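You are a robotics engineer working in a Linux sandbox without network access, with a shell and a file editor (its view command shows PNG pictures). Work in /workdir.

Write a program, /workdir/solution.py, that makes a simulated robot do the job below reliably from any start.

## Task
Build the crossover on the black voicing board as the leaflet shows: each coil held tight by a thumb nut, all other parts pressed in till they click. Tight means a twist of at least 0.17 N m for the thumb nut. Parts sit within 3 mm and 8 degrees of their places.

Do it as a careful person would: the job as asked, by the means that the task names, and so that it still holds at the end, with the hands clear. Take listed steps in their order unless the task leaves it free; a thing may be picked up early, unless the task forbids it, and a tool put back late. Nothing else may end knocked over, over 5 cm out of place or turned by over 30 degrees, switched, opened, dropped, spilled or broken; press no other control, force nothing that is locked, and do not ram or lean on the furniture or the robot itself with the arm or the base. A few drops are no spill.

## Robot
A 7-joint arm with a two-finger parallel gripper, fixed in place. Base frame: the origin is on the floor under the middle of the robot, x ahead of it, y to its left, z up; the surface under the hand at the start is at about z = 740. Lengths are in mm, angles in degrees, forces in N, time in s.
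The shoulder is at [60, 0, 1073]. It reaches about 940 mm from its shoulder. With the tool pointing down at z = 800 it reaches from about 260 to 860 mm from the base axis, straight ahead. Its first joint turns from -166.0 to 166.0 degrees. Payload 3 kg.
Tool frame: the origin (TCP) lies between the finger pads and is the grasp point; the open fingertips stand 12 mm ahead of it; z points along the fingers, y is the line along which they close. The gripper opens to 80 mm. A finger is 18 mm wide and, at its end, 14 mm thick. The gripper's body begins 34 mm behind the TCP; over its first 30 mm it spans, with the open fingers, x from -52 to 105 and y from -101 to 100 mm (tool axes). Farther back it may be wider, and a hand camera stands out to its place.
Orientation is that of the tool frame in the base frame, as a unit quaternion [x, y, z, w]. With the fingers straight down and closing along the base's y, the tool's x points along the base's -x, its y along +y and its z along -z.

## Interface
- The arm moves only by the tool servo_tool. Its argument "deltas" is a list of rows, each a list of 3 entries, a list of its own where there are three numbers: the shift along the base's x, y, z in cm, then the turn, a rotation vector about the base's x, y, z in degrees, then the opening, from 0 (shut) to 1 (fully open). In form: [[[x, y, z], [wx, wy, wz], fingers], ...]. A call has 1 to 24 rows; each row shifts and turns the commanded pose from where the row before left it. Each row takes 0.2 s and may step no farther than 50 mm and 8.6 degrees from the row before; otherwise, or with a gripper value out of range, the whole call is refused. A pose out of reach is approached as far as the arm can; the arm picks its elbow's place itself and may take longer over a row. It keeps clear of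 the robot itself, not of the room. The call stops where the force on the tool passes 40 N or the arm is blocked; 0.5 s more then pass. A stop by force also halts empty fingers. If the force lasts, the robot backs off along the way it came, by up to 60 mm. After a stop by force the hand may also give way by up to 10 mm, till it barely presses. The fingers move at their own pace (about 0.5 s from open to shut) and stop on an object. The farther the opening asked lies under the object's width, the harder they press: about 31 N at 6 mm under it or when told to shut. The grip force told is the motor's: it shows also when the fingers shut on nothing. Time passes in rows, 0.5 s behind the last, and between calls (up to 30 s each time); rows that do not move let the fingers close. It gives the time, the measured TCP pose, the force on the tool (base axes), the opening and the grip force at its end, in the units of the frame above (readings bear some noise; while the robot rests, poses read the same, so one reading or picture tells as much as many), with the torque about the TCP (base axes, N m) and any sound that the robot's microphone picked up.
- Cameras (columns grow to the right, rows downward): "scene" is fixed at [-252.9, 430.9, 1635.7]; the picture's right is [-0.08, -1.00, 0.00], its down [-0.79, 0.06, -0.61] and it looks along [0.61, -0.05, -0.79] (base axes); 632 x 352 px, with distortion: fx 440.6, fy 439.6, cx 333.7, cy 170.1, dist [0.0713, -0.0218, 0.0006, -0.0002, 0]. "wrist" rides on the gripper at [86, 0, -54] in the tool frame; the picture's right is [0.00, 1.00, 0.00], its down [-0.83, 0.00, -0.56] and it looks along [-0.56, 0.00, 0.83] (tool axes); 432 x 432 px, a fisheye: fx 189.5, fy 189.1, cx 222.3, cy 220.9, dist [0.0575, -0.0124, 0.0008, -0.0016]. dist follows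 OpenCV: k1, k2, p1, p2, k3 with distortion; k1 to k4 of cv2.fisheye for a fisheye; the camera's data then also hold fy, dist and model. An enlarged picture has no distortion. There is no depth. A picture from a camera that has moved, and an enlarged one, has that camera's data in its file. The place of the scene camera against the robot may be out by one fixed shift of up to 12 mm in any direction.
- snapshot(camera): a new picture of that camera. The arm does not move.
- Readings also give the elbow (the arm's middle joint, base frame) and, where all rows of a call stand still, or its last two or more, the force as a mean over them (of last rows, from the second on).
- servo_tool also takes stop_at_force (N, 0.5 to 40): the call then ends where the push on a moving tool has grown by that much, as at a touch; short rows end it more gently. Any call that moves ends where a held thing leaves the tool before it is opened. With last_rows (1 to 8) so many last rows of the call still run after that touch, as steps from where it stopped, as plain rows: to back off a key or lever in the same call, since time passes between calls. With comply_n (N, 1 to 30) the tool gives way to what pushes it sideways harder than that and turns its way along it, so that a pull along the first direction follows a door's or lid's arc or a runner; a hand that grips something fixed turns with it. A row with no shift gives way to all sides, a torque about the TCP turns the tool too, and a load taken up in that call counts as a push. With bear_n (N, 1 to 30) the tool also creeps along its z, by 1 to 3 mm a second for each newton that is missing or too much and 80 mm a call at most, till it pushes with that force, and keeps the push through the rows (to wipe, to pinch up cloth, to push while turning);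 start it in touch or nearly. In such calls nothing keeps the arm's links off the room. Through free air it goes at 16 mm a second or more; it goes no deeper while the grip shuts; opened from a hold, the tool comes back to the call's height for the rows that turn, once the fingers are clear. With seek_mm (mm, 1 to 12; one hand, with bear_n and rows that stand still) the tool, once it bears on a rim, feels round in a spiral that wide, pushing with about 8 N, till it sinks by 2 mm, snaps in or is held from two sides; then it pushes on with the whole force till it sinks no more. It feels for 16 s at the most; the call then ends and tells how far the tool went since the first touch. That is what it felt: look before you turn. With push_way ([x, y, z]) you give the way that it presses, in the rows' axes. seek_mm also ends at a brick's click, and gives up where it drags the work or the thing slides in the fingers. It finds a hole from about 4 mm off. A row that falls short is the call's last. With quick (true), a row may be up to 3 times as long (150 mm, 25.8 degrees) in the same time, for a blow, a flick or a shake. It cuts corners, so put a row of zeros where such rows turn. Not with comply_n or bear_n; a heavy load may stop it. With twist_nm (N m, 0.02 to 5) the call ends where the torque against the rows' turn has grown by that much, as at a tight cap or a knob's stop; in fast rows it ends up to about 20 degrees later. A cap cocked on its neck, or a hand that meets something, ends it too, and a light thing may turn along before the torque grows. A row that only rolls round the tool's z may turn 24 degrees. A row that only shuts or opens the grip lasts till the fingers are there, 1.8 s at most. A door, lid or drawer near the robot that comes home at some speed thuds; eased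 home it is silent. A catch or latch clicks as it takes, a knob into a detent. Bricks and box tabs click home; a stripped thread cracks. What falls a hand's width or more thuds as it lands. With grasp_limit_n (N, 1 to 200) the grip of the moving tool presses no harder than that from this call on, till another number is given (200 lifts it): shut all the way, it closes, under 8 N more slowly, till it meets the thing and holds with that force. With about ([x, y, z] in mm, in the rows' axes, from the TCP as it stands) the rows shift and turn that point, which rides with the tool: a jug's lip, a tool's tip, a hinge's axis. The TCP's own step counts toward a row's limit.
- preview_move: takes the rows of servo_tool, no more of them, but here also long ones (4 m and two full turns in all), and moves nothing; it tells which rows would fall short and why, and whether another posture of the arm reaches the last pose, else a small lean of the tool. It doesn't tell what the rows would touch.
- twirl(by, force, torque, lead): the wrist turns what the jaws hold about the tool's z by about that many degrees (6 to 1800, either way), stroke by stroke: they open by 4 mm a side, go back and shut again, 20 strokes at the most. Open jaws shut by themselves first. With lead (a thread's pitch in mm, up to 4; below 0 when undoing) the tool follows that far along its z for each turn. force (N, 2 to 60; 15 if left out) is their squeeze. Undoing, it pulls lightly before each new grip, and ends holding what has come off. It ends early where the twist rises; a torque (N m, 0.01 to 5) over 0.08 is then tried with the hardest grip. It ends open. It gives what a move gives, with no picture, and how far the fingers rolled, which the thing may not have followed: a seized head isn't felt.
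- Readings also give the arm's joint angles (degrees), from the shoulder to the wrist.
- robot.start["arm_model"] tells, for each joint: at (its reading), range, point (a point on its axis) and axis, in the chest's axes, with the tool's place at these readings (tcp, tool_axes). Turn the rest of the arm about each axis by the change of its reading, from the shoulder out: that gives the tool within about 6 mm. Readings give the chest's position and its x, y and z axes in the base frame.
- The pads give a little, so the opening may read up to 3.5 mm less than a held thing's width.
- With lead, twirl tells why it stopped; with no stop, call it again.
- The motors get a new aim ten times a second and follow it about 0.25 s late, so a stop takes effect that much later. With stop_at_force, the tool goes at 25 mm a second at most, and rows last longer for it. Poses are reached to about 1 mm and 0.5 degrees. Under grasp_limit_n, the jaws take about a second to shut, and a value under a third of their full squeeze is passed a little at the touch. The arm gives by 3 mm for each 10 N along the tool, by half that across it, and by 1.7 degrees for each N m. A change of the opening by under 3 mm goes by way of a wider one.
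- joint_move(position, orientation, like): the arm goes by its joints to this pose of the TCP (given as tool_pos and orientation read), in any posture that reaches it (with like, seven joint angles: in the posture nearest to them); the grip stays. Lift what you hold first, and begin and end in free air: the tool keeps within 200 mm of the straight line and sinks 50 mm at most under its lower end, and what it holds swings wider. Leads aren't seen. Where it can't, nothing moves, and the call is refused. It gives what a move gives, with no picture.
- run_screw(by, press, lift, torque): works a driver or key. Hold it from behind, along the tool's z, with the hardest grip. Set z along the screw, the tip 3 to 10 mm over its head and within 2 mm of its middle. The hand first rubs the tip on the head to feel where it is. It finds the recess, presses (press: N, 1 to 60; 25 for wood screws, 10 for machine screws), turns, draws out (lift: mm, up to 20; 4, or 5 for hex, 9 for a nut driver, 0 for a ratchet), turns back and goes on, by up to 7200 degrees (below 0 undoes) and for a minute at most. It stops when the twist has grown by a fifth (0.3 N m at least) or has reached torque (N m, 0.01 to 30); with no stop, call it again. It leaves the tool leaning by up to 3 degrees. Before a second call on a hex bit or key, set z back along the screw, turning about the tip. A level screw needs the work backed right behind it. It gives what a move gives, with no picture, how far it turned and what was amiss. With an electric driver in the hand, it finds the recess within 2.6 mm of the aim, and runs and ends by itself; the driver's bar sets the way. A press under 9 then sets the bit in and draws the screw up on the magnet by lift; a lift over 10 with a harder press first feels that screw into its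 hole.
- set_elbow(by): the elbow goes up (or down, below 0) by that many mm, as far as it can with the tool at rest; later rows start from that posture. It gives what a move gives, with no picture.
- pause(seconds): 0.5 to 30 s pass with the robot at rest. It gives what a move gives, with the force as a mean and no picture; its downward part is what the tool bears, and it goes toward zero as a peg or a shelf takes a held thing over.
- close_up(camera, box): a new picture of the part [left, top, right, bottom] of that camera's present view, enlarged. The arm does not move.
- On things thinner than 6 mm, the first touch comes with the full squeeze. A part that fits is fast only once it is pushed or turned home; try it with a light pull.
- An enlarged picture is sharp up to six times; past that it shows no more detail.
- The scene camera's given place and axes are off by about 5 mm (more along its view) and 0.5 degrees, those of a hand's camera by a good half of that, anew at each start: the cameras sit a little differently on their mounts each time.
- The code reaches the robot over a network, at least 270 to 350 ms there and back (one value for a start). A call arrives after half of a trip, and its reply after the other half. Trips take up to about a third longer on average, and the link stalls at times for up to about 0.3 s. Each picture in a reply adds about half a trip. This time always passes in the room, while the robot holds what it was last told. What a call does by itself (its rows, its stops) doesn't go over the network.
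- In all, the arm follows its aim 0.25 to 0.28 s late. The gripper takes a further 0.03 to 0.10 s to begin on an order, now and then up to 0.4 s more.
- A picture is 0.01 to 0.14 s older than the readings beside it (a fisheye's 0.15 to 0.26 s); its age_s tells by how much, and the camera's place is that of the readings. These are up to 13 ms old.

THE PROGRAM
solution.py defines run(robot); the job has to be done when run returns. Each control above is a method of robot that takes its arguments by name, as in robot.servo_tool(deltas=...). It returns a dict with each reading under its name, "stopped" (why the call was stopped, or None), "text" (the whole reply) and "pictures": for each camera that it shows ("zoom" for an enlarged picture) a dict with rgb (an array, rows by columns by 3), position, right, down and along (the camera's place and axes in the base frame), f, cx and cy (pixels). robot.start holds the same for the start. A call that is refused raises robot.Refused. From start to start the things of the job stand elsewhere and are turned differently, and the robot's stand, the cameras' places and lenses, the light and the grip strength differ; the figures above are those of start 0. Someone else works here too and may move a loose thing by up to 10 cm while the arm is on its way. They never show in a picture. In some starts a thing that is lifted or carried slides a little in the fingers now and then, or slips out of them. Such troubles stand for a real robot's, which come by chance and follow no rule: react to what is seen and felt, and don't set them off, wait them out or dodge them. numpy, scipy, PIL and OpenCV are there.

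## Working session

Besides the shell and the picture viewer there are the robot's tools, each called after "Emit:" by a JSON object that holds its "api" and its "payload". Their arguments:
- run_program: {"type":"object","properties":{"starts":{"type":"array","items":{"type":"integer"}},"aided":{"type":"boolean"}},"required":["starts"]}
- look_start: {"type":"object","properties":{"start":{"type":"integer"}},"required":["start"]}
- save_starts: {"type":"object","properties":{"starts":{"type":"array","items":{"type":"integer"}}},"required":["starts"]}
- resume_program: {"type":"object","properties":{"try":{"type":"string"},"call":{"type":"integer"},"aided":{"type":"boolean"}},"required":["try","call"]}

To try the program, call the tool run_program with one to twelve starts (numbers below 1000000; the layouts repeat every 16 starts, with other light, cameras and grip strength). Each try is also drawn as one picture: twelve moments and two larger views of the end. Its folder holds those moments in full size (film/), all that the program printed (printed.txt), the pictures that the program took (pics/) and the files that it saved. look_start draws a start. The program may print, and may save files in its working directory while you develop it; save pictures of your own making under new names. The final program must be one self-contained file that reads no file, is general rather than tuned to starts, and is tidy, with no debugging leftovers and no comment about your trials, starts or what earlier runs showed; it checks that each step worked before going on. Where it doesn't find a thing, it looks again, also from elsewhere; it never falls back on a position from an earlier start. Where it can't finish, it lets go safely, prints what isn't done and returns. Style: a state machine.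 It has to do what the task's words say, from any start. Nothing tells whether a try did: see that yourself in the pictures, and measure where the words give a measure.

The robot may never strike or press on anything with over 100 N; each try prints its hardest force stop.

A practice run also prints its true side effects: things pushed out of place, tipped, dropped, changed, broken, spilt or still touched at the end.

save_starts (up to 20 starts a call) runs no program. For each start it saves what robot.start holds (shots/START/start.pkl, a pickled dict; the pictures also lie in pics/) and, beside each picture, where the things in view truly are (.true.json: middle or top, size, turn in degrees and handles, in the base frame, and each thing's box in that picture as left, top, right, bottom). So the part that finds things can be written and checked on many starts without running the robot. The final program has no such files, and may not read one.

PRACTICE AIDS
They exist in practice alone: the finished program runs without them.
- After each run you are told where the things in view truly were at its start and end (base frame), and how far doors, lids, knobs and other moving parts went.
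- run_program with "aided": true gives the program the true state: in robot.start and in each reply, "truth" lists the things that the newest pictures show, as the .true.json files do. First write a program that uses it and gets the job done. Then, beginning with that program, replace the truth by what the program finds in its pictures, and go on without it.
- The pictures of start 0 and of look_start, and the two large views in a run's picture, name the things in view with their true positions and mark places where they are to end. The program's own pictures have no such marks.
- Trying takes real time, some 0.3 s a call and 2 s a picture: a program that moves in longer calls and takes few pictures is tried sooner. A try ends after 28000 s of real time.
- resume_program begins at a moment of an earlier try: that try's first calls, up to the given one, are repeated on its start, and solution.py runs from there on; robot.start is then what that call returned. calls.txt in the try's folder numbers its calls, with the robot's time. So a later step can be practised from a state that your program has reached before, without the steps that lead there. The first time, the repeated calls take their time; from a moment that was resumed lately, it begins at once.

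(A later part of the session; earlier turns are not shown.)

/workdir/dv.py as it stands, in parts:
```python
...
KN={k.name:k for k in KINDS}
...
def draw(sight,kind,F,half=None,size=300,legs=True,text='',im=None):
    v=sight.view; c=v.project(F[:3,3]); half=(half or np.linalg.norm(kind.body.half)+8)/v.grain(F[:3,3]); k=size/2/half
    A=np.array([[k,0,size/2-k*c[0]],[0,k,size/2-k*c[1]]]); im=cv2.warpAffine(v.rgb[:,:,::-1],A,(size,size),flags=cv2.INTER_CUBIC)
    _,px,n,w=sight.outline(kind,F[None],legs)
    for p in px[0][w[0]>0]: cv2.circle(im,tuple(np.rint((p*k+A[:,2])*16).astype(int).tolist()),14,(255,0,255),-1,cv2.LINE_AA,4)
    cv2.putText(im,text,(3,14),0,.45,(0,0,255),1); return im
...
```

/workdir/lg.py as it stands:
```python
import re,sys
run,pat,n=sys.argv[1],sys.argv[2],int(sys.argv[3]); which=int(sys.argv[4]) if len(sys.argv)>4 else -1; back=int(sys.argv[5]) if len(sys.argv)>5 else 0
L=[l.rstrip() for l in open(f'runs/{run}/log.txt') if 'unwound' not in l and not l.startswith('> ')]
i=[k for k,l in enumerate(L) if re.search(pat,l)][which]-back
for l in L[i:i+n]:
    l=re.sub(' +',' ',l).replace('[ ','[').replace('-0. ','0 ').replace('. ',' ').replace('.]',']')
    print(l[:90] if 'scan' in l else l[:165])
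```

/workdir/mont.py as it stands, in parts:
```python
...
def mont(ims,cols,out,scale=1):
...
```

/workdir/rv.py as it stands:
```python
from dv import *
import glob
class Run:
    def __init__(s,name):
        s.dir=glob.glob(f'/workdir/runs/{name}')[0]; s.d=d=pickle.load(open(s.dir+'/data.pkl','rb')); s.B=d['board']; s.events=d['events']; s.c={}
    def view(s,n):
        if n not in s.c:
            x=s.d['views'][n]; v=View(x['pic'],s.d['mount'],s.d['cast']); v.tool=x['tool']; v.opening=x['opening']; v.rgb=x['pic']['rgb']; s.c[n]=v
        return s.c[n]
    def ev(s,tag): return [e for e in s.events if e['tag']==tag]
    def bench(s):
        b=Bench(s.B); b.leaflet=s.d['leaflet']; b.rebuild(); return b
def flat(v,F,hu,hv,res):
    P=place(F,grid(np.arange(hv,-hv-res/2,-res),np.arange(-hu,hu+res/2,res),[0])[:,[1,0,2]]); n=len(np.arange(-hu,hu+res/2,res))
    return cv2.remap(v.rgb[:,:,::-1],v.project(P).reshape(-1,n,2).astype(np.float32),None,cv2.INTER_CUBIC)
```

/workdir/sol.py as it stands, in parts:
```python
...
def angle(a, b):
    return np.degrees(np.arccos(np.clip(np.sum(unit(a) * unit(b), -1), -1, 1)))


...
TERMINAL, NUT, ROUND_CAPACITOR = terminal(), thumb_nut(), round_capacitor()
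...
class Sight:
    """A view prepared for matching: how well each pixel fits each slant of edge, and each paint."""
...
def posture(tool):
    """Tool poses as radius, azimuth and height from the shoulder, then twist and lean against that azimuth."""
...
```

```bash
cd /workdir && python3 lg.py 030_start25 "L2: the thumb nut is in" 62
```

```text
L2: the thumb nut is in place
choose: no thumb nut is in sight
 scan [110, 111, 112, 113, 114, 115, 116, 117] red cap 0.67, round c 0.66, yellow 0.65, bl
choose: no thumb nut is in sight
 scan [118, 119, 120, 121, 122, 123, 124, 125] red cap 0.73, round c 0.71, blue ca 0.68, y
choose: no thumb nut is in sight
 scan [126, 127, 128, 129, 130, 131, 132, 133] red cap 0.70, yellow 0.69, blue ca 0.69, ro
 scan [134, 135] blue ca 0.71, yellow 0.67, round c 0.48, thumb n 0.24, red cap 0.20 2s
 locate thumb nut 0.16 [318.3 28.5 0.7] yaw 46 tilt 54 TRUE [-343 32.3 29.1] yaw -127 tilt 0 3s
 locate yellow capacitor 0.68 [311.1 22.7 7.5] yaw -180 tilt 0 TRUE [0.2 -0.1 0.8] yaw 180 tilt 0 0s
 locate blue capacitor 0.68 [313.3 75.6 10 ] yaw -179 tilt 0 TRUE [0 0.1 0.3] yaw 179 tilt 0 0s
inspect: the thumb nut is not where it seemed to be
 scan [136, 137] red cap 0.72, blue ca 0.68, round c 0.67, round c 0.66, yellow 0.63, thum
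 scan [138, 139] 1s
 locate thumb nut 0.06 [-63.6 74.6 12.4] yaw 88 tilt 90 TRUE [38.9 -13.8 17.5] yaw -169 tilt 0 3s
inspect: the thumb nut is not where it seemed to be
 scan [140, 141] 3s
choose: no thumb nut is in sight
 scan [142, 143, 144, 145, 146, 147, 148, 149] red cap 0.71, blue ca 0.70, yellow 0.69, ro
 scan [150, 151] blue ca 0.70, yellow 0.66, round c 0.45, thumb n 0.23, red cap 0.19 2s
 locate thumb nut 0.31 [311.4 21 15.6] yaw 30 tilt 64 TRUE [-336.1 39.7 14.2] yaw -111 tilt 0 3s
 locate yellow capacitor 0.67 [311.6 22.8 7.5] yaw -179 tilt 0 TRUE [-0.3 -0.1 0.8] yaw 179 tilt 0 0s
 way fit 24.3 [4 0 10] [534 28 -294 18 -11 32] [552 57 -279 27 14 -27] 1s
 w 24.9 grip [3.54 0 9.43]
 hand 152 0.31 [0 0 0] [0 0 0] TRUE [-70.5 1.2 -24.4] yaw -171 tilt 0 | expected
 servo 9 [0.28 0.5 11.69] [0 -0.1 -0.2] F [0.2, -0.4, 1.0] w 24.9 row 5: FORCE
 servo 8 bear_n=8 seek_mm=4 [-0.51 9.62 3.29] [1.1 0.1 -0.5] F [-0.03, 2.39, 6.87] w 24.9 row 8: it sank and bears again, or is held from two sides
 seat TRUE [-69.7 0.8 3.8] yaw -171 tilt 0
 check 153 0.10 16.0 TRUE [-69.7 0.8 3.8] yaw -171 tilt 0
 check 154 0.05 15.0 TRUE [-69.7 0.8 3.8] yaw -171 tilt 0
check: the thumb nut is not on its seat
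 scan [156, 157] thumb n 0.31, thumb n 0.15 3s
 scan [158, 159] thumb n 0.29 1s
 locate thumb nut 0.21 [34.8 77.1 25.6] yaw 50 tilt 60 TRUE [-59.5 -16.4 4.3] yaw -131 tilt 0 3s
 way fit 24.3 [4 0 12] [570 57 -278 43 25 -27] [558 56 -280 -61 20 11] 1s
 w 25.4 grip [3.92 0 11.91]
 hand 160 0.15 [11.21 0 15.35] [0 -22 -0] TRUE [-56.6 11.3 -15 ] yaw -22 tilt 0 | expected TRUE [-69 0.9 -24.9] yaw -21 tilt 0
 servo 9 [0.22 0.35 12.44] [0.1 -0.1 0.2] F [0.0, 0.7, 1.0] w 25.4 row 4: FORCE
 servo 8 bear_n=8 seek_mm=4 [-9.73 -8.22 3.34] [-0.2 0.3 -0.4] F [-2.26, 0.19, 7.28] w 25.3 row 8: it sank and bears again, or is held from two sides
 seat TRUE [-69.7 0.8 3.8] yaw -21 tilt 0
 check 161 0.10 -2.0 TRUE [-69.7 0.8 3.8] yaw -21 tilt 0
 check 162 0.08 -1.0 TRUE [-69.7 0.8 3.8] yaw -21 tilt 0
check: the thumb nut is not on its seat
 scan [164, 165] thumb n 0.29, thumb n 0.22 3s
 scan [166, 167] thumb n 0.36 1s
 locate thumb nut 0.31 [22.4 31.1 12.4] yaw 65 tilt 90 TRUE [-47.1 29.6 17.5] yaw -146 tilt 0 3s
 way fit 24.3 [4 0 12] [522 61 -298 139 -29 -34] [558 56 -279 139 30 34] 1s
 w 24.9 grip [4.13 0 11.88]
 hand 168 0.21 [0 0 0] [0 0 0] TRUE [-69.3 0.7 -25.7] yaw -141 tilt 0 | expected
 servo 9 [-0.37 0.23 16.3 ] [0 0.1 -0.1] F [0.7, 0.3, 1.5] w 24.9 row 3: FORCE
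 servo 8 bear_n=8 seek_mm=4 [-2.41 -3.67 4.4 ] [-0.9 0.4 0 ] F [0.12, -0.32, 6.58] w 24.9 row 8: it sank and bears again, or is held from two sides
 seat TRUE [-69.7 0.8 3.8] yaw -141 tilt 0
 check 169 0.24 8.0 TRUE [-69.7 0.8 3.8] yaw -141 tilt 0
 check 170 0.09 -1.5 TRUE [-69.7 0.8 3.8] yaw -141 tilt 0
check: the thumb nut is not on its seat
 scan [172, 173] 3s
choose: no thumb nut is in sight
 scan [174, 175, 176, 177, 178, 179, 180, 181] blue ca 0.65, red cap 0.65, round c 0.65, r
 scan [182, 183] 1s
 locate thumb nut 0.22 [36.2 51.4 10.4] yaw 44 tilt 26 TRUE [-60.9 9.4 19.5] yaw -125 tilt 0 2s
inspect: the thumb nut is not where it seemed to be
 scan [184, 185] 2s
```

```bash
cd /workdir && python3 lg.py 030_start28 "INDUCED DROP thumb" 24 1 | tail -20; python3 - <<'E'
from rv import *
ims=[]
for run,ns in (('030_start28',(105,115)),('030_start20',None),('030_start24',None)):
    r=Run(run)
    for e in r.ev('locate'):
        if e['kind']!='thumb nut' or not e['tumbled']: continue
        t=min([x for x in e['truth'] if x['name']=='thumb nut'],key=lambda x:np.linalg.norm(x['centre']-e['frame'][:3,3]))
        if t['tilt']<5 or len(ims)>=16 or (run=='030_start20' and len(ims)>=8): continue
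        print(run,e['views'],round(e['score'],2),angle(e['frame'][:3,2],Z).round(),t['tilt'],(e['frame'][:3,3]-t['centre']))
        for n in e['views']:
            ims.append(draw(Sight(r.view(n),e['frame'][:3,3]),NUT,e['frame'],size=300,text=f'{run[-2:]}:{n}'))
mont(ims,4,'tmp/a.png')
E
```

```text
 scan [115, 116] thumb n 0.66 1s
 locate thumb nut 0.62 [-187.9 -185.7 -15.7] yaw 47 tilt 3 TRUE [-0.5 0 5.2] yaw -111 tilt 180 3s
 way fit 24.3 [0 0 12] [490 90 -319 47 -2 2] [603 56 -277 -26 0 -0] 2s
 w 24.1 grip [-0.24 0 11.8 ]
 hand 117 0.52 [0 0 0] [0 0 0] TRUE [0.5 0.4 5.8] yaw -112 tilt 177 | expected
 seat TRUE [0.6 -0.2 0.5] yaw -112 tilt 180
 check 118 0.46 -2.0 TRUE [0.6 -0.2 0.5] yaw -112 tilt 180
 twirl 720 720.0 [0.5 0.07 8.89] TRUE [-0.1 0.5 0.5] yaw -169 tilt 180
 twirl 720 720.0 [-0.7 -0.53 9.19] TRUE [-0.1 -0.9 0.5] yaw -170 tilt 180
 twirl 720 720.0 [-0.5 -0.53 8.89] TRUE [-0.1 -0.9 0.5] yaw -168 tilt 180
 twirl 720 720.0 [-1.1 0.47 8.39] TRUE [-0.8 -0.2 0.5] yaw -171 tilt 180
 twirl 720 720.0 [-0.6 0.27 9.29] TRUE [0.6 -0.2 0.5] yaw -171 tilt 180
tighten: the thumb nut is not tight yet
 check 119 0.50 -2.0 TRUE [0.6 -0.2 0.5] yaw -111 tilt 180
 servo 22 [367.6 453.8 883.4] F [-0.2, -0.8, 0.3] w 36.2 SHORT
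tighten: the hand did not get to its place
 check 120 0.72 -2.0 TRUE [0.6 -0.2 0.5] yaw -111 tilt 180
 servo 22 [367.2 449.5 919.2] F [-0.8, 0.2, -0.9] w 36.2 SHORT
tighten: the hand did not get to its place
 check 121 0.72 -2.0 TRUE [0.6 -0.2 0.5] yaw -111 tilt 180
030_start28 [105, 106] 0.62 3.0 180 [ 0.41  0.59 -5.08]
030_start28 [115, 116] 0.62 3.0 180 [ 0.31 -0.36 -5.19]
030_start20 [92, 93] 0.49 38.0 36 [ 0.33  0.09 -0.25]
030_start20 [96, 97] 0.43 38.0 36 [ 0.24  0.15 -0.3 ]
030_start24 [102, 103] 0.47 90.0 90 [ 0.24  0.21 -0.9 ]
030_start24 [107, 108] 0.49 90.0 90 [ 0.33  0.26 -0.9 ]
```

View /workdir/tmp/a.png

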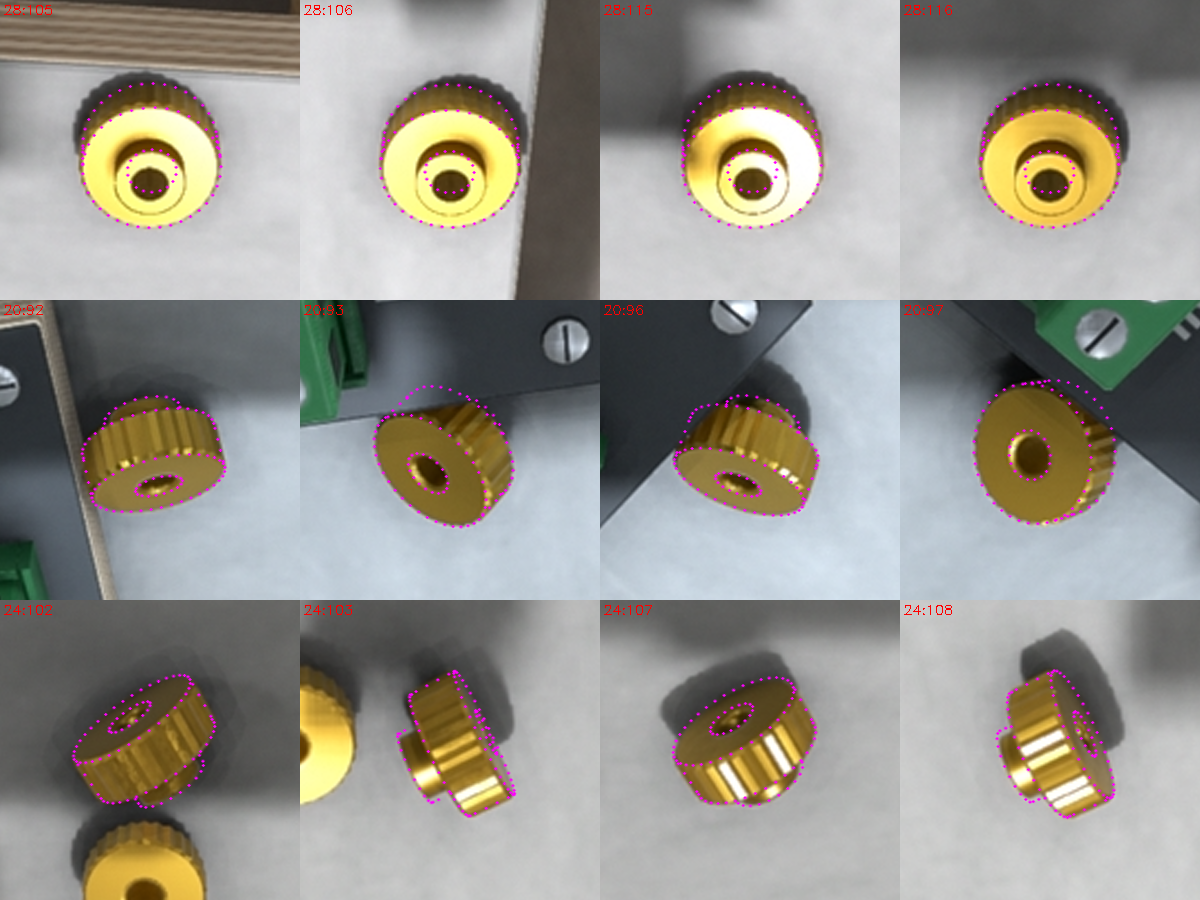

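```bash
cd /workdir && grep -n "passed\|40 N\|blocked" runs/030_start26/log.txt | head -3 | cut -c1-200; python3 lg.py 030_start26 "40 N|passed|blocked" 9 0 5; echo; grep -A22 "not tight yet" runs/030_start28/log.txt | cut -c1-130 | head -30; python3 - <<'E'
from rv import *
r=Run('030_start28')
for n in (98,99,103,104,118,119,120,121,122): print(n,posture(r.d['views'][n]['tool']).round())
r=Run('030_start21'); ims=[]
for e in r.ev('legs')[:2]:
    for n in e['views']: ims.append(draw(Sight(r.view(n),e['frame'][:3,3]),KN[e['kind']],e['frame'],size=300,text=f'{n} {e["score"]:.2f}'))
mont(ims,4,'tmp/a.png')
E
```

```text
15:      servo 6 [  47.7 -467.   752.4] F [0.2, -0.4, 0.5] w 21.7   row 6: the force on the tool passed its limit at 40 N (the readings are from after the sto
 leaflet [-83 215.7 -18 ] yaw -11 tilt 60 1.09 6s
 scan [10, 11, 12, 13, 14, 15, 16, 17] orange 0.83, thumb n 0.79, thumb n 0.77, thumb n 0.
 scan [18, 19] white r 0.46 1s
 locate white resistor 0.54 [311.8 -110.7 -12 ] yaw -139 tilt 0 TRUE [0 0.3 0.5] yaw 0 tilt 0 0s
 way fit 12.0 [0 0 8] [468 -91 -319 -3 0 0] [367 -39 -297 84 0 -0] 1s
 servo 6 [47.7 -467 752.4] F [0.2, -0.4, 0.5] w 21.7 row 6: the force on the tool passed its limit at 40 N (the readings are from after the sto
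pick: the fingers met something
 scan [20, 21] yellow 0.65, white r 0.49, round c 0.48, yellow 0.40, round c 0.39, blue ca
 scan [22, 23] white r 0.60 2s

tighten: the thumb nut is not tight yet
> recover t=2270 j3=-25
    check 119 0.50 -2.0 TRUE [ 0.6 -0.2  0.5] yaw -111 tilt 180
> tighten t=2274 j3=-30
      servo 22 [367.6 453.8 883.4] F [-0.2, -0.8, 0.3] w 36.2  SHORT 
tighten: the hand did not get to its place
> recover t=2277 j3=-92
    check 120 0.72 -2.0 TRUE [ 0.6 -0.2  0.5] yaw -111 tilt 180
> tighten t=2280 j3=-96
      servo 22 [367.2 449.5 919.2] F [-0.8, 0.2, -0.9] w 36.2  SHORT 
tighten: the hand did not get to its place
> recover t=2282 j3=-101
    check 121 0.72 -2.0 TRUE [ 0.6 -0.2  0.5] yaw -111 tilt 180
> tighten t=2285 j3=-101
      servo 14 [367.9 448.1 954.7] F [-0.2, -0.2, -0.1] w 36.2  SHORT 
tighten: the hand did not get to its place
> recover t=2287 j3=-105
    check 122 0.74 -2.0 TRUE [ 0.6 -0.2  0.5] yaw -111 tilt 180
> tighten t=2290 j3=-106
      servo 14 [366.8 445.  990.3] F [0.7, 0.0, -1.0] w 36.2  SHORT 
tighten: the hand did not get to its place
> recover t=2292 j3=-110
    check 123 0.73 -2.0 TRUE [ 0.6 -0.2  0.5] yaw -111 tilt 180
98 [ 649.   69. -233.   66.   -0.   -0.]
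99 [ 648.   69. -240.   41.    0.   -0.]
103 [ 618.   62. -241.  104.   -0.   -0.]
104 [ 621.   62. -242.   -6.    0.   -0.]
118 [ 603.   56. -244.  -26.    0.    0.]
119 [ 605.   56. -246.  222.    1.    1.]
120 [ 547.   56. -155.  195.    0.    0.]
121 [ 546.   56. -120.  195.    0.    0.]
122 [542.  55. -83. 194.   0.   0.]
```

View /workdir/tmp/a.png

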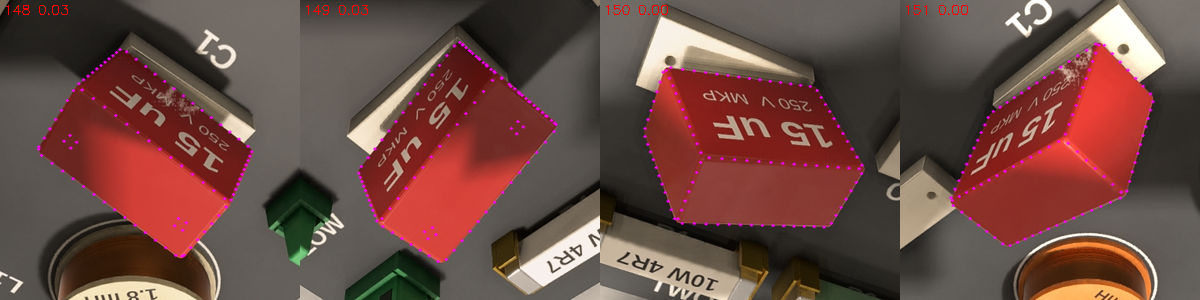

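```bash
cd /workdir && wc -l src/*.py && cat src/a_geometry.py src/b_things.py
```

```text
  118 src/a_geometry.py
  280 src/b_things.py
  151 src/c_view.py
  235 src/d_match.py
  119 src/e_bench.py
  170 src/f_arm.py
  164 src/g_plan.py
   94 src/h_eyes.py
  474 src/i_job.py
 1805 total
"""Builds the two-way crossover on the voicing board, step by step as the leaflet shows.

Lengths are in mm and angles in degrees. A pose is a 4x4 matrix in the base frame.
The board's frame has u to the right, v toward the leaflet and its origin in the middle of the top face.
"""
from contextlib import suppress
from dataclasses import dataclass
from functools import reduce
from itertools import islice, product

import cv2
import numpy as np
from scipy.optimize import least_squares
from scipy.spatial import cKDTree
from scipy.spatial.transform import Rotation

X, Y, Z = np.eye(3)


# ---------------------------------------------------------------- geometry

def pose(rotation=np.eye(3), position=(0, 0, 0)):
    """Pose(s) from rotation matrices and positions; leading axes broadcast."""
    rotation, position = np.asarray(rotation, float), np.asarray(position, float)
    out = np.zeros(np.broadcast_shapes(rotation.shape[:-2], position.shape[:-1]) + (4, 4))
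    out[..., :3, :3], out[..., :3, 3], out[..., 3, 3] = rotation, position, 1
    return out


def shift(x=0, y=0, z=0):
    return pose(position=(x, y, z))


def rotation(vector):
    vector = np.asarray(vector, float)
    return Rotation.from_rotvec(vector.reshape(-1, 3), degrees=True).as_matrix().reshape(vector.shape + (3,))


def turn(axis, degrees):
    return pose(rotation(np.multiply.outer(degrees, axis)))


def rotvec(matrix):
    return Rotation.from_matrix(matrix[..., :3, :3]).as_rotvec(degrees=True)


def inverse(frame):
    back = np.swapaxes(frame[..., :3, :3], -1, -2)
    return pose(back, -(back @ frame[..., :3, 3:])[..., 0])


def place(frame, points):
    return np.asarray(points, float) @ np.swapaxes(frame[..., :3, :3], -1, -2) + (
        frame[:3, 3] if frame.ndim == 2 else frame[..., None, :3, 3])


def nudged(frame, step):
    """The pose shifted by step[:3] and turned about its own origin by step[3:], both in base axes."""
    step = np.asarray(step, float)
    return pose(rotation(step[..., 3:]) @ frame[..., :3, :3], frame[..., :3, 3] + step[..., :3])


def raised(frame, height):
    return shift(z=height) @ frame


def unit(vector):
    return vector / (np.linalg.norm(vector, axis=-1, keepdims=True) + 1e-9)


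def dot(a, b):
    return np.sum(a * b, -1, keepdims=True)


def wrap(degrees, low=-180):
    return (degrees - low) % 360 + low


def heading(vector):
    return np.degrees(np.arctan2(vector[..., 1], vector[..., 0]))


def angle(a, b):
    return np.degrees(np.arccos(np.clip(np.sum(unit(a) * unit(b), -1), -1, 1)))


def apart(a, b):
    return np.linalg.norm(a[..., :3, 3] - b[..., :3, 3], axis=-1)


def turned_by(a, b):
    """The angle between the orientations of two poses."""
    return np.degrees(np.arccos(np.clip((np.sum(a[..., :3, :3] * b[..., :3, :3], (-1, -2)) - 1) / 2, -1, 1)))


def about_origin(frame, turns):
    """A pose turned in base axes about its own origin."""
    return pose(turns[..., :3, :3] @ frame[:3, :3], frame[:3, 3])


def circle(count):
    steps = np.arange(count) * 2 * np.pi / count
    return np.c_[np.cos(steps), np.sin(steps), 0 * steps]


def grid(*axes):
    return np.stack(np.meshgrid(*axes, indexing="ij"), -1).reshape(-1, len(axes))


def span(low, high, step):
    return np.linspace(low, high, int(np.ceil((high - low) / step)) + 1)


def shell(low, high, step):
    """Points on the surface of a box."""
    points = grid(*(span(a, b, step) for a, b in zip(low, high)))
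    return points[(np.isclose(points, low) | np.isclose(points, high)).any(1)]


# ---------------------------------------------------------------- shapes

class Solid:
    """A box (three sizes) or an upright cylinder (diameter and height) round a centre."""

    def __init__(self, size, centre=(0, 0, 0)):
        self.round = len(size) == 2
        self.half = np.array([size[0], size[-2], size[-1]]) / 2
        self.centre = np.array(centre, float)

    def crossing(self, points, ways, grow=0.0):
        """Where rays enter and leave the solid, as multiples of their ways."""
        start, half, ways = points - self.centre, self.half + grow, ways + 1e-9
        near, far = (-half * np.sign(ways) - start) / ways, (half * np.sign(ways) - start) / ways
        if self.round:
            a, b = np.sum(ways[..., :2] ** 2, -1), np.sum(start[..., :2] * ways[..., :2], -1)
            root = np.sqrt(np.maximum(b * b - a * (np.sum(start[..., :2] ** 2, -1) - half[0] ** 2), 0))
            return np.maximum(near[..., 2], (-b - root) / a), np.minimum(far[..., 2], (root - b) / a)
        return reduce(np.maximum, near.T).T, reduce(np.minimum, far.T).T

    def holds(self, points, grow=0.0):
        off = abs(points - self.centre)
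        if self.round:
            off[..., 0], off[..., 1] = np.hypot(off[..., 0], off[..., 1]), 0
        return (off < self.half + grow).all(-1)

    def hides(self, points, eye, grow=-0.2):
        near, far = self.crossing(points, eye - points, grow)
        return np.maximum(near, 0) < np.minimum(far, 1)

    def edges(self, step):
        if self.round:
            return [ring(self.centre + side * self.half * Z, self.half[0], step) for side in (-1, 1)]
        corners = self.centre + self.half * np.array(list(product((-1, 1), repeat=3)))
        return [line(a, b, step) for a in corners for b in corners if (a < b).sum() == 1 and (a <= b).all()]

    def flanks(self, eye, step):
        """The two straight sides of a cylinder's outline, for each eye."""
        towards = (eye - self.centre) * (1, 1, 0)
        inward = np.minimum(self.half[0] / (np.linalg.norm(towards, axis=-1, keepdims=True) + 1e-9), 1)
        across = np.cross(Z, unit(towards)) * np.sqrt(1 - inward ** 2)
        axis = line(self.centre - self.half * Z, self.centre + self.half * Z, step)[:, :3]
        return np.concatenate([axis + self.half[0] * (unit(towards) * inward + side * across) for side in (-1, 1)], -2)

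    def skin(self, step):
        points = shell(-self.half, self.half, step)
        if self.round:
            points[:, :2] = unit(points[:, :2]) * abs(points[:, :2]).max(1, keepdims=True)
        return points + self.centre


def line(start, end, step):
    """Points along an edge, each followed by the piece of edge that it stands for."""
    count = max(2, round(np.linalg.norm(np.subtract(end, start)) / step))
    piece = np.subtract(end, start) / count
    return np.c_[start + np.outer(np.arange(count) + 0.5, piece), np.tile(piece, (count, 1))]


def ring(centre, radius, step):
    spokes = circle(max(12, round(2 * np.pi * radius / step))) * radius
    return np.c_[centre + spokes, np.cross(Z, spokes) * 2 * np.pi / len(spokes)]


def loop(corners, step):
    return np.vstack([line(a, b, step) for a, b in zip(corners, np.roll(corners, -1, 0))])


def patch(points, normals):
    """Points on a part's surface, each followed by the normal there."""
    return np.c_[points, np.broadcast_to(normals, np.shape(points))]


def faces(solid, step):
    """Patches all over a box, away from its edges."""
    points = solid.skin(step) - solid.centre
    outer = abs(points) > solid.half - 0.1
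    return patch(points + solid.centre, np.sign(points) * outer)[outer.sum(1) == 1]


def belt(radius, heights):
    return np.vstack([patch(circle(16) * radius + Z * z, circle(16)) for z in heights])


def lids(radii, heights):
    return np.vstack([patch(circle(12) * r + Z * z, Z * np.sign(z)) for r in radii for z in heights])


@dataclass(frozen=True)
class Paint:
    """Log ratios of red and of blue to green, against the table's, and whether it stands out dark or pale or may glint."""
    red: float
    blue: float
    dark: bool = False
    pale: bool = False
    shiny: bool = False


COPPER, BRASS, BLACK = Paint(0.6, -0.42), Paint(0.2, -0.9, shiny=True), Paint(0.01, 0.02, dark=True)
LEG = 7


@dataclass(eq=False)
class Label:
    """Points on a part's top among which its value is printed, and the share of them that the ink covers."""
    points: np.ndarray
    ink: float


@dataclass(eq=False)
class Kind:
    """What one sort of part looks like. Its frame lies in the middle of the body, z up as it sits on the board."""
    name: str
    body: Solid
    solids: list
    paints: dict
    marks: list
    rests: tuple = (Z,)     # the directions that may point up when it lies still
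    pitch: float = 0        # between its two legs, if it has any
    hold: Solid = None      # what the fingers meet, if not the whole body
    label: Label = None     # if nothing else tells its top

    def __post_init__(self):
        self.step = np.clip(self.body.half.sum() / 16, 2, 8)
        self.legs = [Solid((2, LEG), (side * self.pitch / 2, 0, -self.body.half[2] - LEG / 2))
                     for side in (-1, 1) if self.pitch]
        self.edges = np.vstack([edge for solid in self.solids for edge in solid.edges(self.step)] + self.marks)
        self.hull = self.body.skin(2 * self.step)
        self.skin = np.vstack([self.hull] + [leg.skin(4) for leg in self.legs])
        self.spins = self.body.round and not self.pitch

    def outline(self, eye, legs):
        """Points and pieces of the edges, for eyes given in the part's frame."""
        edges = [np.broadcast_to(self.edges, (len(eye),) + self.edges.shape)]
        for solid in self.solids + self.legs * legs:
            if solid.round and solid.half[2] > 1.5:
                points = solid.flanks(eye, self.step)
                edges.append(np.concatenate([points, 0 * points + 4 * solid.half * Z / points.shape[1]], -1))
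        edges = np.concatenate(edges, 1)
        return edges[..., :3], edges[..., 3:]

    def hides(self, points, eye):
        return np.any([solid.hides(points, eye) for solid in self.solids], 0)


def coil(name, diameter, height, paint):
    ends = (-height / 2, height / 2)
    flanges = [Solid((diameter, 2), Z * (z - np.sign(z))) for z in ends]
    winding = Solid((diameter - 5.6, height - 4))
    label = Label(np.vstack([circle(120) * diameter * share + Z * ends[1] for share in np.linspace(0.3, 0.42, 7)]), 0.055)
    return Kind(name, Solid((diameter, height)), flanges + [winding],
                {paint: lids((0.2 * diameter, 0.4 * diameter), ends), COPPER: belt(winding.half[0], (-height / 5, 0))},
                [ring(Z * z, 3.5, 1) for z in ends], (Z, X), label=label)


def resistor(name, paint):
    seams = [loop([(x, -5.8, -5.8), (x, 5.8, -5.8), (x, 5.8, 5.8), (x, -5.8, 5.8)], 2.5) for x in (-22, 22)]
    return Kind(name, Solid((56, 12, 12)), [Solid((55.4, 11.6, 11.6))], {paint: faces(Solid((44, 12, 12)), 4)}, seams,
                label=Label(grid(span(-17, 17, 0.5), span(-3, 3, 0.5), [5.8]), 0.55))


def terminal():
    screws = [ring((x, 0, 12), 3.5, 1.5) for x in (-5.2, 5.2)]
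    mouths = [loop([(x - 3, y, 0), (x + 3, y, 0), (x + 3, y, 7), (x - 3, y, 7)], 2) for x in (-5.1, 5.1) for y in (-7, 7)]
    body = Solid((22, 14, 24))
    plastic = faces(body, 2.5)
    x, y, z = plastic[:, :3].T
    bare = ~((abs(abs(x) - 5.1) < 4) & np.where(z > 11, abs(y) < 4, abs(z - 3.5) < 4))
    return Kind("terminal block", body, [Solid((21.5, 13.5, 23.5))], {Paint(-0.6, -0.38): plastic[bare][::2]},
                screws + mouths, (Z, Y, X, -Z))


def thumb_nut():
    knurl, collar = Solid((24.3, 8.6), Z * 2.4), Solid((14, 5), -Z * 4.5)
    return Kind("thumb nut", Solid((25, 14)), [knurl, collar],
                {BRASS: np.vstack([lids((4, 10), (7, -2)), belt(12.2, (0, 2, 4))])},
                [ring(Z * z, 4.3, 1.5) for z in (-7, 7)], (Z, -Z, X), hold=knurl)


def box_capacitor(name, size, pitch, paint):
    body = Solid(size)
    return Kind(name, body, [Solid(np.subtract(size, 0.6))], {paint: faces(body, 5)}, [], (Z, Y, X, -Z), pitch)


def round_capacitor():
    sleeve = np.vstack([belt(12.5, (-16, -10, 0, 10, 16)), lids((11,), (19,)), lids((4, 9), (-19,))])
    return Kind("round capacitor", Solid((25, 38)), [Solid((24.8, 37.2))], {BLACK: sleeve},
                [ring(Z * 19, 9.9, 2)], (Z, Y, -Z), 10)


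def leaflet():
    sheet = Solid((423, 307, 1), (0, 153.5, -0.5))
    panels = ([(79, 12, 0), (191, 12, 0), (191, 81, 0), (79, 81, 0)], [(-61, 39, 0), (43, 9, 0), (62, 62, 0), (-38, 91, 0)])
    return Kind("leaflet", sheet, [sheet], {Paint(0.02, -0.04): faces(sheet, 30)}, [loop(p, 6) for p in panels])


# ---------------------------------------------------------------- the bench and the leaflet's steps

BOARD = (320, 200, 18)
RINGS = ((-108, 60, 29.6), (-25, 60, 24.6), (45, 60, 19.6))                     # u, v, radius
SOCKETS = ((-75, -6, 44, 22, 30), (-8, -6, 34, 18, 22.5), (50, -6, 28, 15, 15),  # u, v, length, width, pitch
           (122, 62, 24, 18, 10), (122, 2, 24, 18, 10))
FRAMES = {"LOW": (-136, -2), "IN": (-136, -50), "HIGH": (136, -56)}
CLIPS = ((-68, -68), (2, -68), (72, -68))
SOCKET_TOP, FRAME_TOP, CLIP_TOP, STUD_OVER_COIL = 8, 9, 13, 12.5
TRAY = Solid((140, 170, 15), (274, 25, -10.5))
TABLE = ((-490, -240), (465, 330))                                               # the working area's corners
TEST_GEAR = Solid((260, 700, 95), (-635, 100, 29.5))

WHITE_RESISTOR = resistor("white resistor", Paint(0.01, -0.01, pale=True))
GREEN_RESISTOR = resistor("green resistor", Paint(-0.27, -0.2))
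TERMINAL, NUT, ROUND_CAPACITOR = terminal(), thumb_nut(), round_capacitor()
COILS = (coil("cream coil", 56, 26, Paint(0.04, -0.13)), coil("orange coil", 46, 22, Paint(0.42, -0.5)),
         coil("grey coil", 36, 19, Paint(-0.01, 0.02)))
BOX_CAPACITORS = (box_capacitor("red capacitor", (42, 20, 32), 30, Paint(0.8, -0.04)),
                  box_capacitor("blue capacitor", (32, 16, 26), 22.5, Paint(-0.32, 0.48)),
                  box_capacitor("yellow capacitor", (26, 13, 21), 15, Paint(0.1, -0.95)))
KINDS = (WHITE_RESISTOR, GREEN_RESISTOR, TERMINAL, NUT, ROUND_CAPACITOR, *COILS, *BOX_CAPACITORS)
LEAFLET, LEAFLET_LEAN = leaflet(), 30


@dataclass(eq=False)
class Slot:
    """A part's place on the board; entry is how far above its seat the part first meets its holder."""
    name: str
    kind: Kind
    u: float
    v: float
    floor: float
    entry: float

    @property
    def clicks(self):
        return self.kind not in (NUT, *COILS)

    def seat(self, board):
        return board @ shift(self.u, self.v, self.floor + self.kind.body.half[2])

    def seats(self, board):
        """The seat in all turns that are alike."""
        return self.seat(board) @ turn(Z, np.arange(0, 360, 30 if self.kind.spins else 180))


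def leaflet_steps():
    """All places, in the order of the leaflet's steps."""
    resistors = (WHITE_RESISTOR, GREEN_RESISTOR, WHITE_RESISTOR)
    studs = [(f"L{i + 1}", kind, u, v, 2 * kind.body.half[2]) for i, (kind, (u, v, _)) in enumerate(zip(COILS, RINGS))]
    capacitors = BOX_CAPACITORS + (ROUND_CAPACITOR,) * 2
    return ([Slot(f"R{i + 1}", kind, *at, 4, CLIP_TOP - 4) for i, (kind, at) in enumerate(zip(resistors, CLIPS))]
            + [Slot(name, TERMINAL, *at, 0, FRAME_TOP) for name, at in FRAMES.items()]
            + [Slot(name, kind, u, v, 0, height + STUD_OVER_COIL) for name, kind, u, v, height in studs]
            + [Slot(name, NUT, u, v, height, STUD_OVER_COIL) for name, _, u, v, height in studs]
            + [Slot(f"C{i + 1}", kind, *at[:2], SOCKET_TOP, LEG) for i, (kind, at) in enumerate(zip(capacitors, SOCKETS))])


def fixtures():
    """All that is fixed to the bench, in the board's frame."""
    def block(u, v, *size):
        return Solid(size, (u, v, size[-1] / 2))

    return ([Solid(BOARD, -Z * BOARD[2] / 2), TRAY, TEST_GEAR]
            + [block(u, v, length, width, SOCKET_TOP) for u, v, length, width, _ in SOCKETS]
            + [block(u, v, 28, 20, FRAME_TOP) for u, v in FRAMES.values()]
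            + [block(u + side * 26, v, 10, 20, CLIP_TOP) for u, v in CLIPS for side in (-1, 1)]
            + [block(u, v, 6, 2 * kind.body.half[2] + STUD_OVER_COIL) for kind, (u, v, _) in zip(COILS, RINGS)])


CAMERA = pose(np.array([[0, 1, 0], [-0.8269, 0, -0.5623], [-0.5623, 0, 0.8269]]).T, (86, 0, -54))
PAD = (9, -10, 12)              # a finger pad's half width, and where it begins and ends along the tool's z
PALM = -34


def finger_solids(opening):
    return [Solid((width, thickness, high - low), (0, side * (opening + thickness) / 2, (low + high) / 2))
            for side in (-1, 1) for width, thickness, low, high in ((18, 14, -6, 12), (20, 19, -16, -6), (22, 24, PALM, -16))]


HAND_BODY = (Solid((48, 202, 40), (0, 0, -54)), Solid((66, 214, 46), (0, 0, -92)), Solid((34, 42, 42), (-36, 0, -65)))
CAMERA_BODY = np.vstack([place(CAMERA, Solid((32, 30, 30), -Z * 19).skin(6)), Solid((70, 18, 30), (60, 0, -88)).skin(9)])
WRIST = np.vstack([Solid((184, 55), -Z * 137).skin(25), Solid((124, 140), -Z * 230).skin(25)])
```

```bash
cd /workdir && cat src/h_eyes.py
```

```text
# ---------------------------------------------------------------- looking

GAZE = rotation(Y * -24) @ Z        # the tool's direction in which the hand camera sees past the fingers


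class Eyes:
    """The hand camera: where to take it for a view, and its pictures with its errors taken out."""

    def __init__(self, arm):
        self.arm, self.lens = arm, Lens(arm.reading["pictures"]["wrist"])
        self.mount, self.cast = np.eye(4), np.zeros(3)

    def viewpoints(self, bench, target, distance, yaw, pitch=-6, roll=0):
        """Tool poses that view a point, those nearest to the one asked for first."""
        changes = grid(range(-180, 180, 15), range(-30, 21, 10), (0, 40, 100, 200))
        turns = (turn(Z, yaw + changes[:, 0]) @ DOWN @ turn(Y, pitch + changes[:, 1]) @ turn(X, roll))[:, :3, :3]
        eyes = target - (distance + changes[:, 2:]) * (turns @ GAZE)
        tools = pose(turns, eyes - turns @ CAMERA[:3, 3])
        load = strain(tools)
        costs = abs(changes) @ (1 / 40, 1 / 15, 1 / 50) + load ** 2 + 20 * bench.hides(target + 0 * eyes, eyes)
        clear = bench.relief().widened(20).sinking(tools, np.vstack([HAND, fingers(1, 39)[::3]])) < -25
        return [tools[i] for i in np.argsort(costs) if clear[i] and load[i] < 0.9]

    def zoom(self, target, radius):
        """An enlarged view of all within a radius of a point."""
        self.lens.pose = self.arm.pose @ CAMERA @ self.mount
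        half = np.clip(np.arctan(radius / np.linalg.norm(target - self.lens.pose[:3, 3])) * self.lens.focal[0], 36, 130)
        centre = np.clip(self.lens.project(target), half + 1, 431 - half)
        reply = self.arm.ask("close_up", camera="wrist", box=np.r_[centre - half, centre + half].tolist())
        return View(reply["pictures"]["zoom"], self.mount, self.cast, self.arm.pose, self.arm.width)

    def balance(self, views, bench):
        """Takes the colour cast out of these views and all later ones, by the grey of the table."""
        points = bench.tiles()
        points = points[points[:, 2] < bench.table[2, 3] + 1]
        cast = np.median(np.vstack([sample(view.image, view.project(points[view.shows(points)])) for view in views]), 0) * (0, 1, 1)
        self.cast += cast
        for view in views:
            view.image -= cast


def open_tiles(bench, view, tiles):
    """Those tiles that a view shows, clear of the fingers and not wholly hidden."""
    corners, eye = tiles[:, None] + spread(20, 20, 20, 0), view.pose[:3, 3]
    return tiles[view.shows(tiles, 8) & ~bench.hides(corners + 12 * Z, eye).all(1) & ~view.behind_fingers(corners).any(1)]


def scan(bench, views, tiles, kinds, dropped):
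    """The loose parts that some views show on some tiles; dropped kinds may lie any way up, and on the board too."""
    found = []
    for view in views:
        shown = open_tiles(bench, view, tiles)
        if len(shown):
            sight, beside = Sight(view, shown.mean(0)), shown[shown[:, 2] < bench.board[2, 3] - 1]
            for kind in kinds:
                turns = rest_turns(kind, kind.rests if kind in (*dropped, ROUND_CAPACITOR) else [Z])
                found += [Part(kind, frame, score)
                          for score, frame in spot(sight, kind, turns, shown if kind in dropped else beside, FAINT)
                          if not bench.hides(frame[None, :3, 3], view.pose[:3, 3])[0]]
    parts = []
    for part in sorted(found, key=lambda part: -part.score):
        if bench.allows(part.kind, part.frame) and not any(part.overlaps(other) for other in parts):
            parts.append(part)
    return parts


def in_hand(view, kind, frame):
    """The rating and the pose of a held part that should be at a pose but may have slid between the pads."""
    sight, across = Sight(view, frame[:3, 3], 0.5, held=True), view.tool[:3, 1]
    along = unit(np.cross(across, np.cross(frame[:3, 3] - view.pose[:3, 3], across)))
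    offsets = spread(0.5, 14, 0.5) @ np.array([np.cross(across, along), across])

    def best(start, turns, depths):
        steps = grid(turns, depths)
        frames = nudged(start, np.c_[steps[:, 1:] * along, steps[:, :1] * across])
        moved = np.linalg.norm((frames[:, None, :3, 3] + offsets - frame[:3, 3]) / (20, 20, 100), axis=-1)
        scores = sight.scores(kind, frames, offsets) / (1 + moved + turned_by(frames, frame)[:, None] / 120)
        index, offset = np.unravel_index(scores.argmax(), scores.shape)
        return scores.max(), pose(position=offsets[offset]) @ frames[index]

    kept = sight.scores(kind, frame[None], offsets[np.linalg.norm(offsets, axis=1) < 0.8]).max()
    score, slid = best(best(frame, span(-40, 40, 4), span(-12, 12, 2))[1], span(-3, 3, 1), span(-2, 2, 0.5))
    return (score, slid) if score > 1.15 * kept + 0.03 else (kept, frame)


def height_over(views, kind, seat):
    """The rating of a part that stands on or over a seat, and how far above the seat it is."""
    heights = span(-2, 16, 0.5)
    frames, offsets = pose(position=np.outer(heights, Z)) @ seat, spread(0.5, 1, 1, 0)
    scores = np.mean([Sight(view, seat[:3, 3], 0.5, held=True).scores(kind, frames, offsets, legs=False)
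                      for view in views], 0).max(1)
    return scores.max(), heights[scores.argmax()]
```

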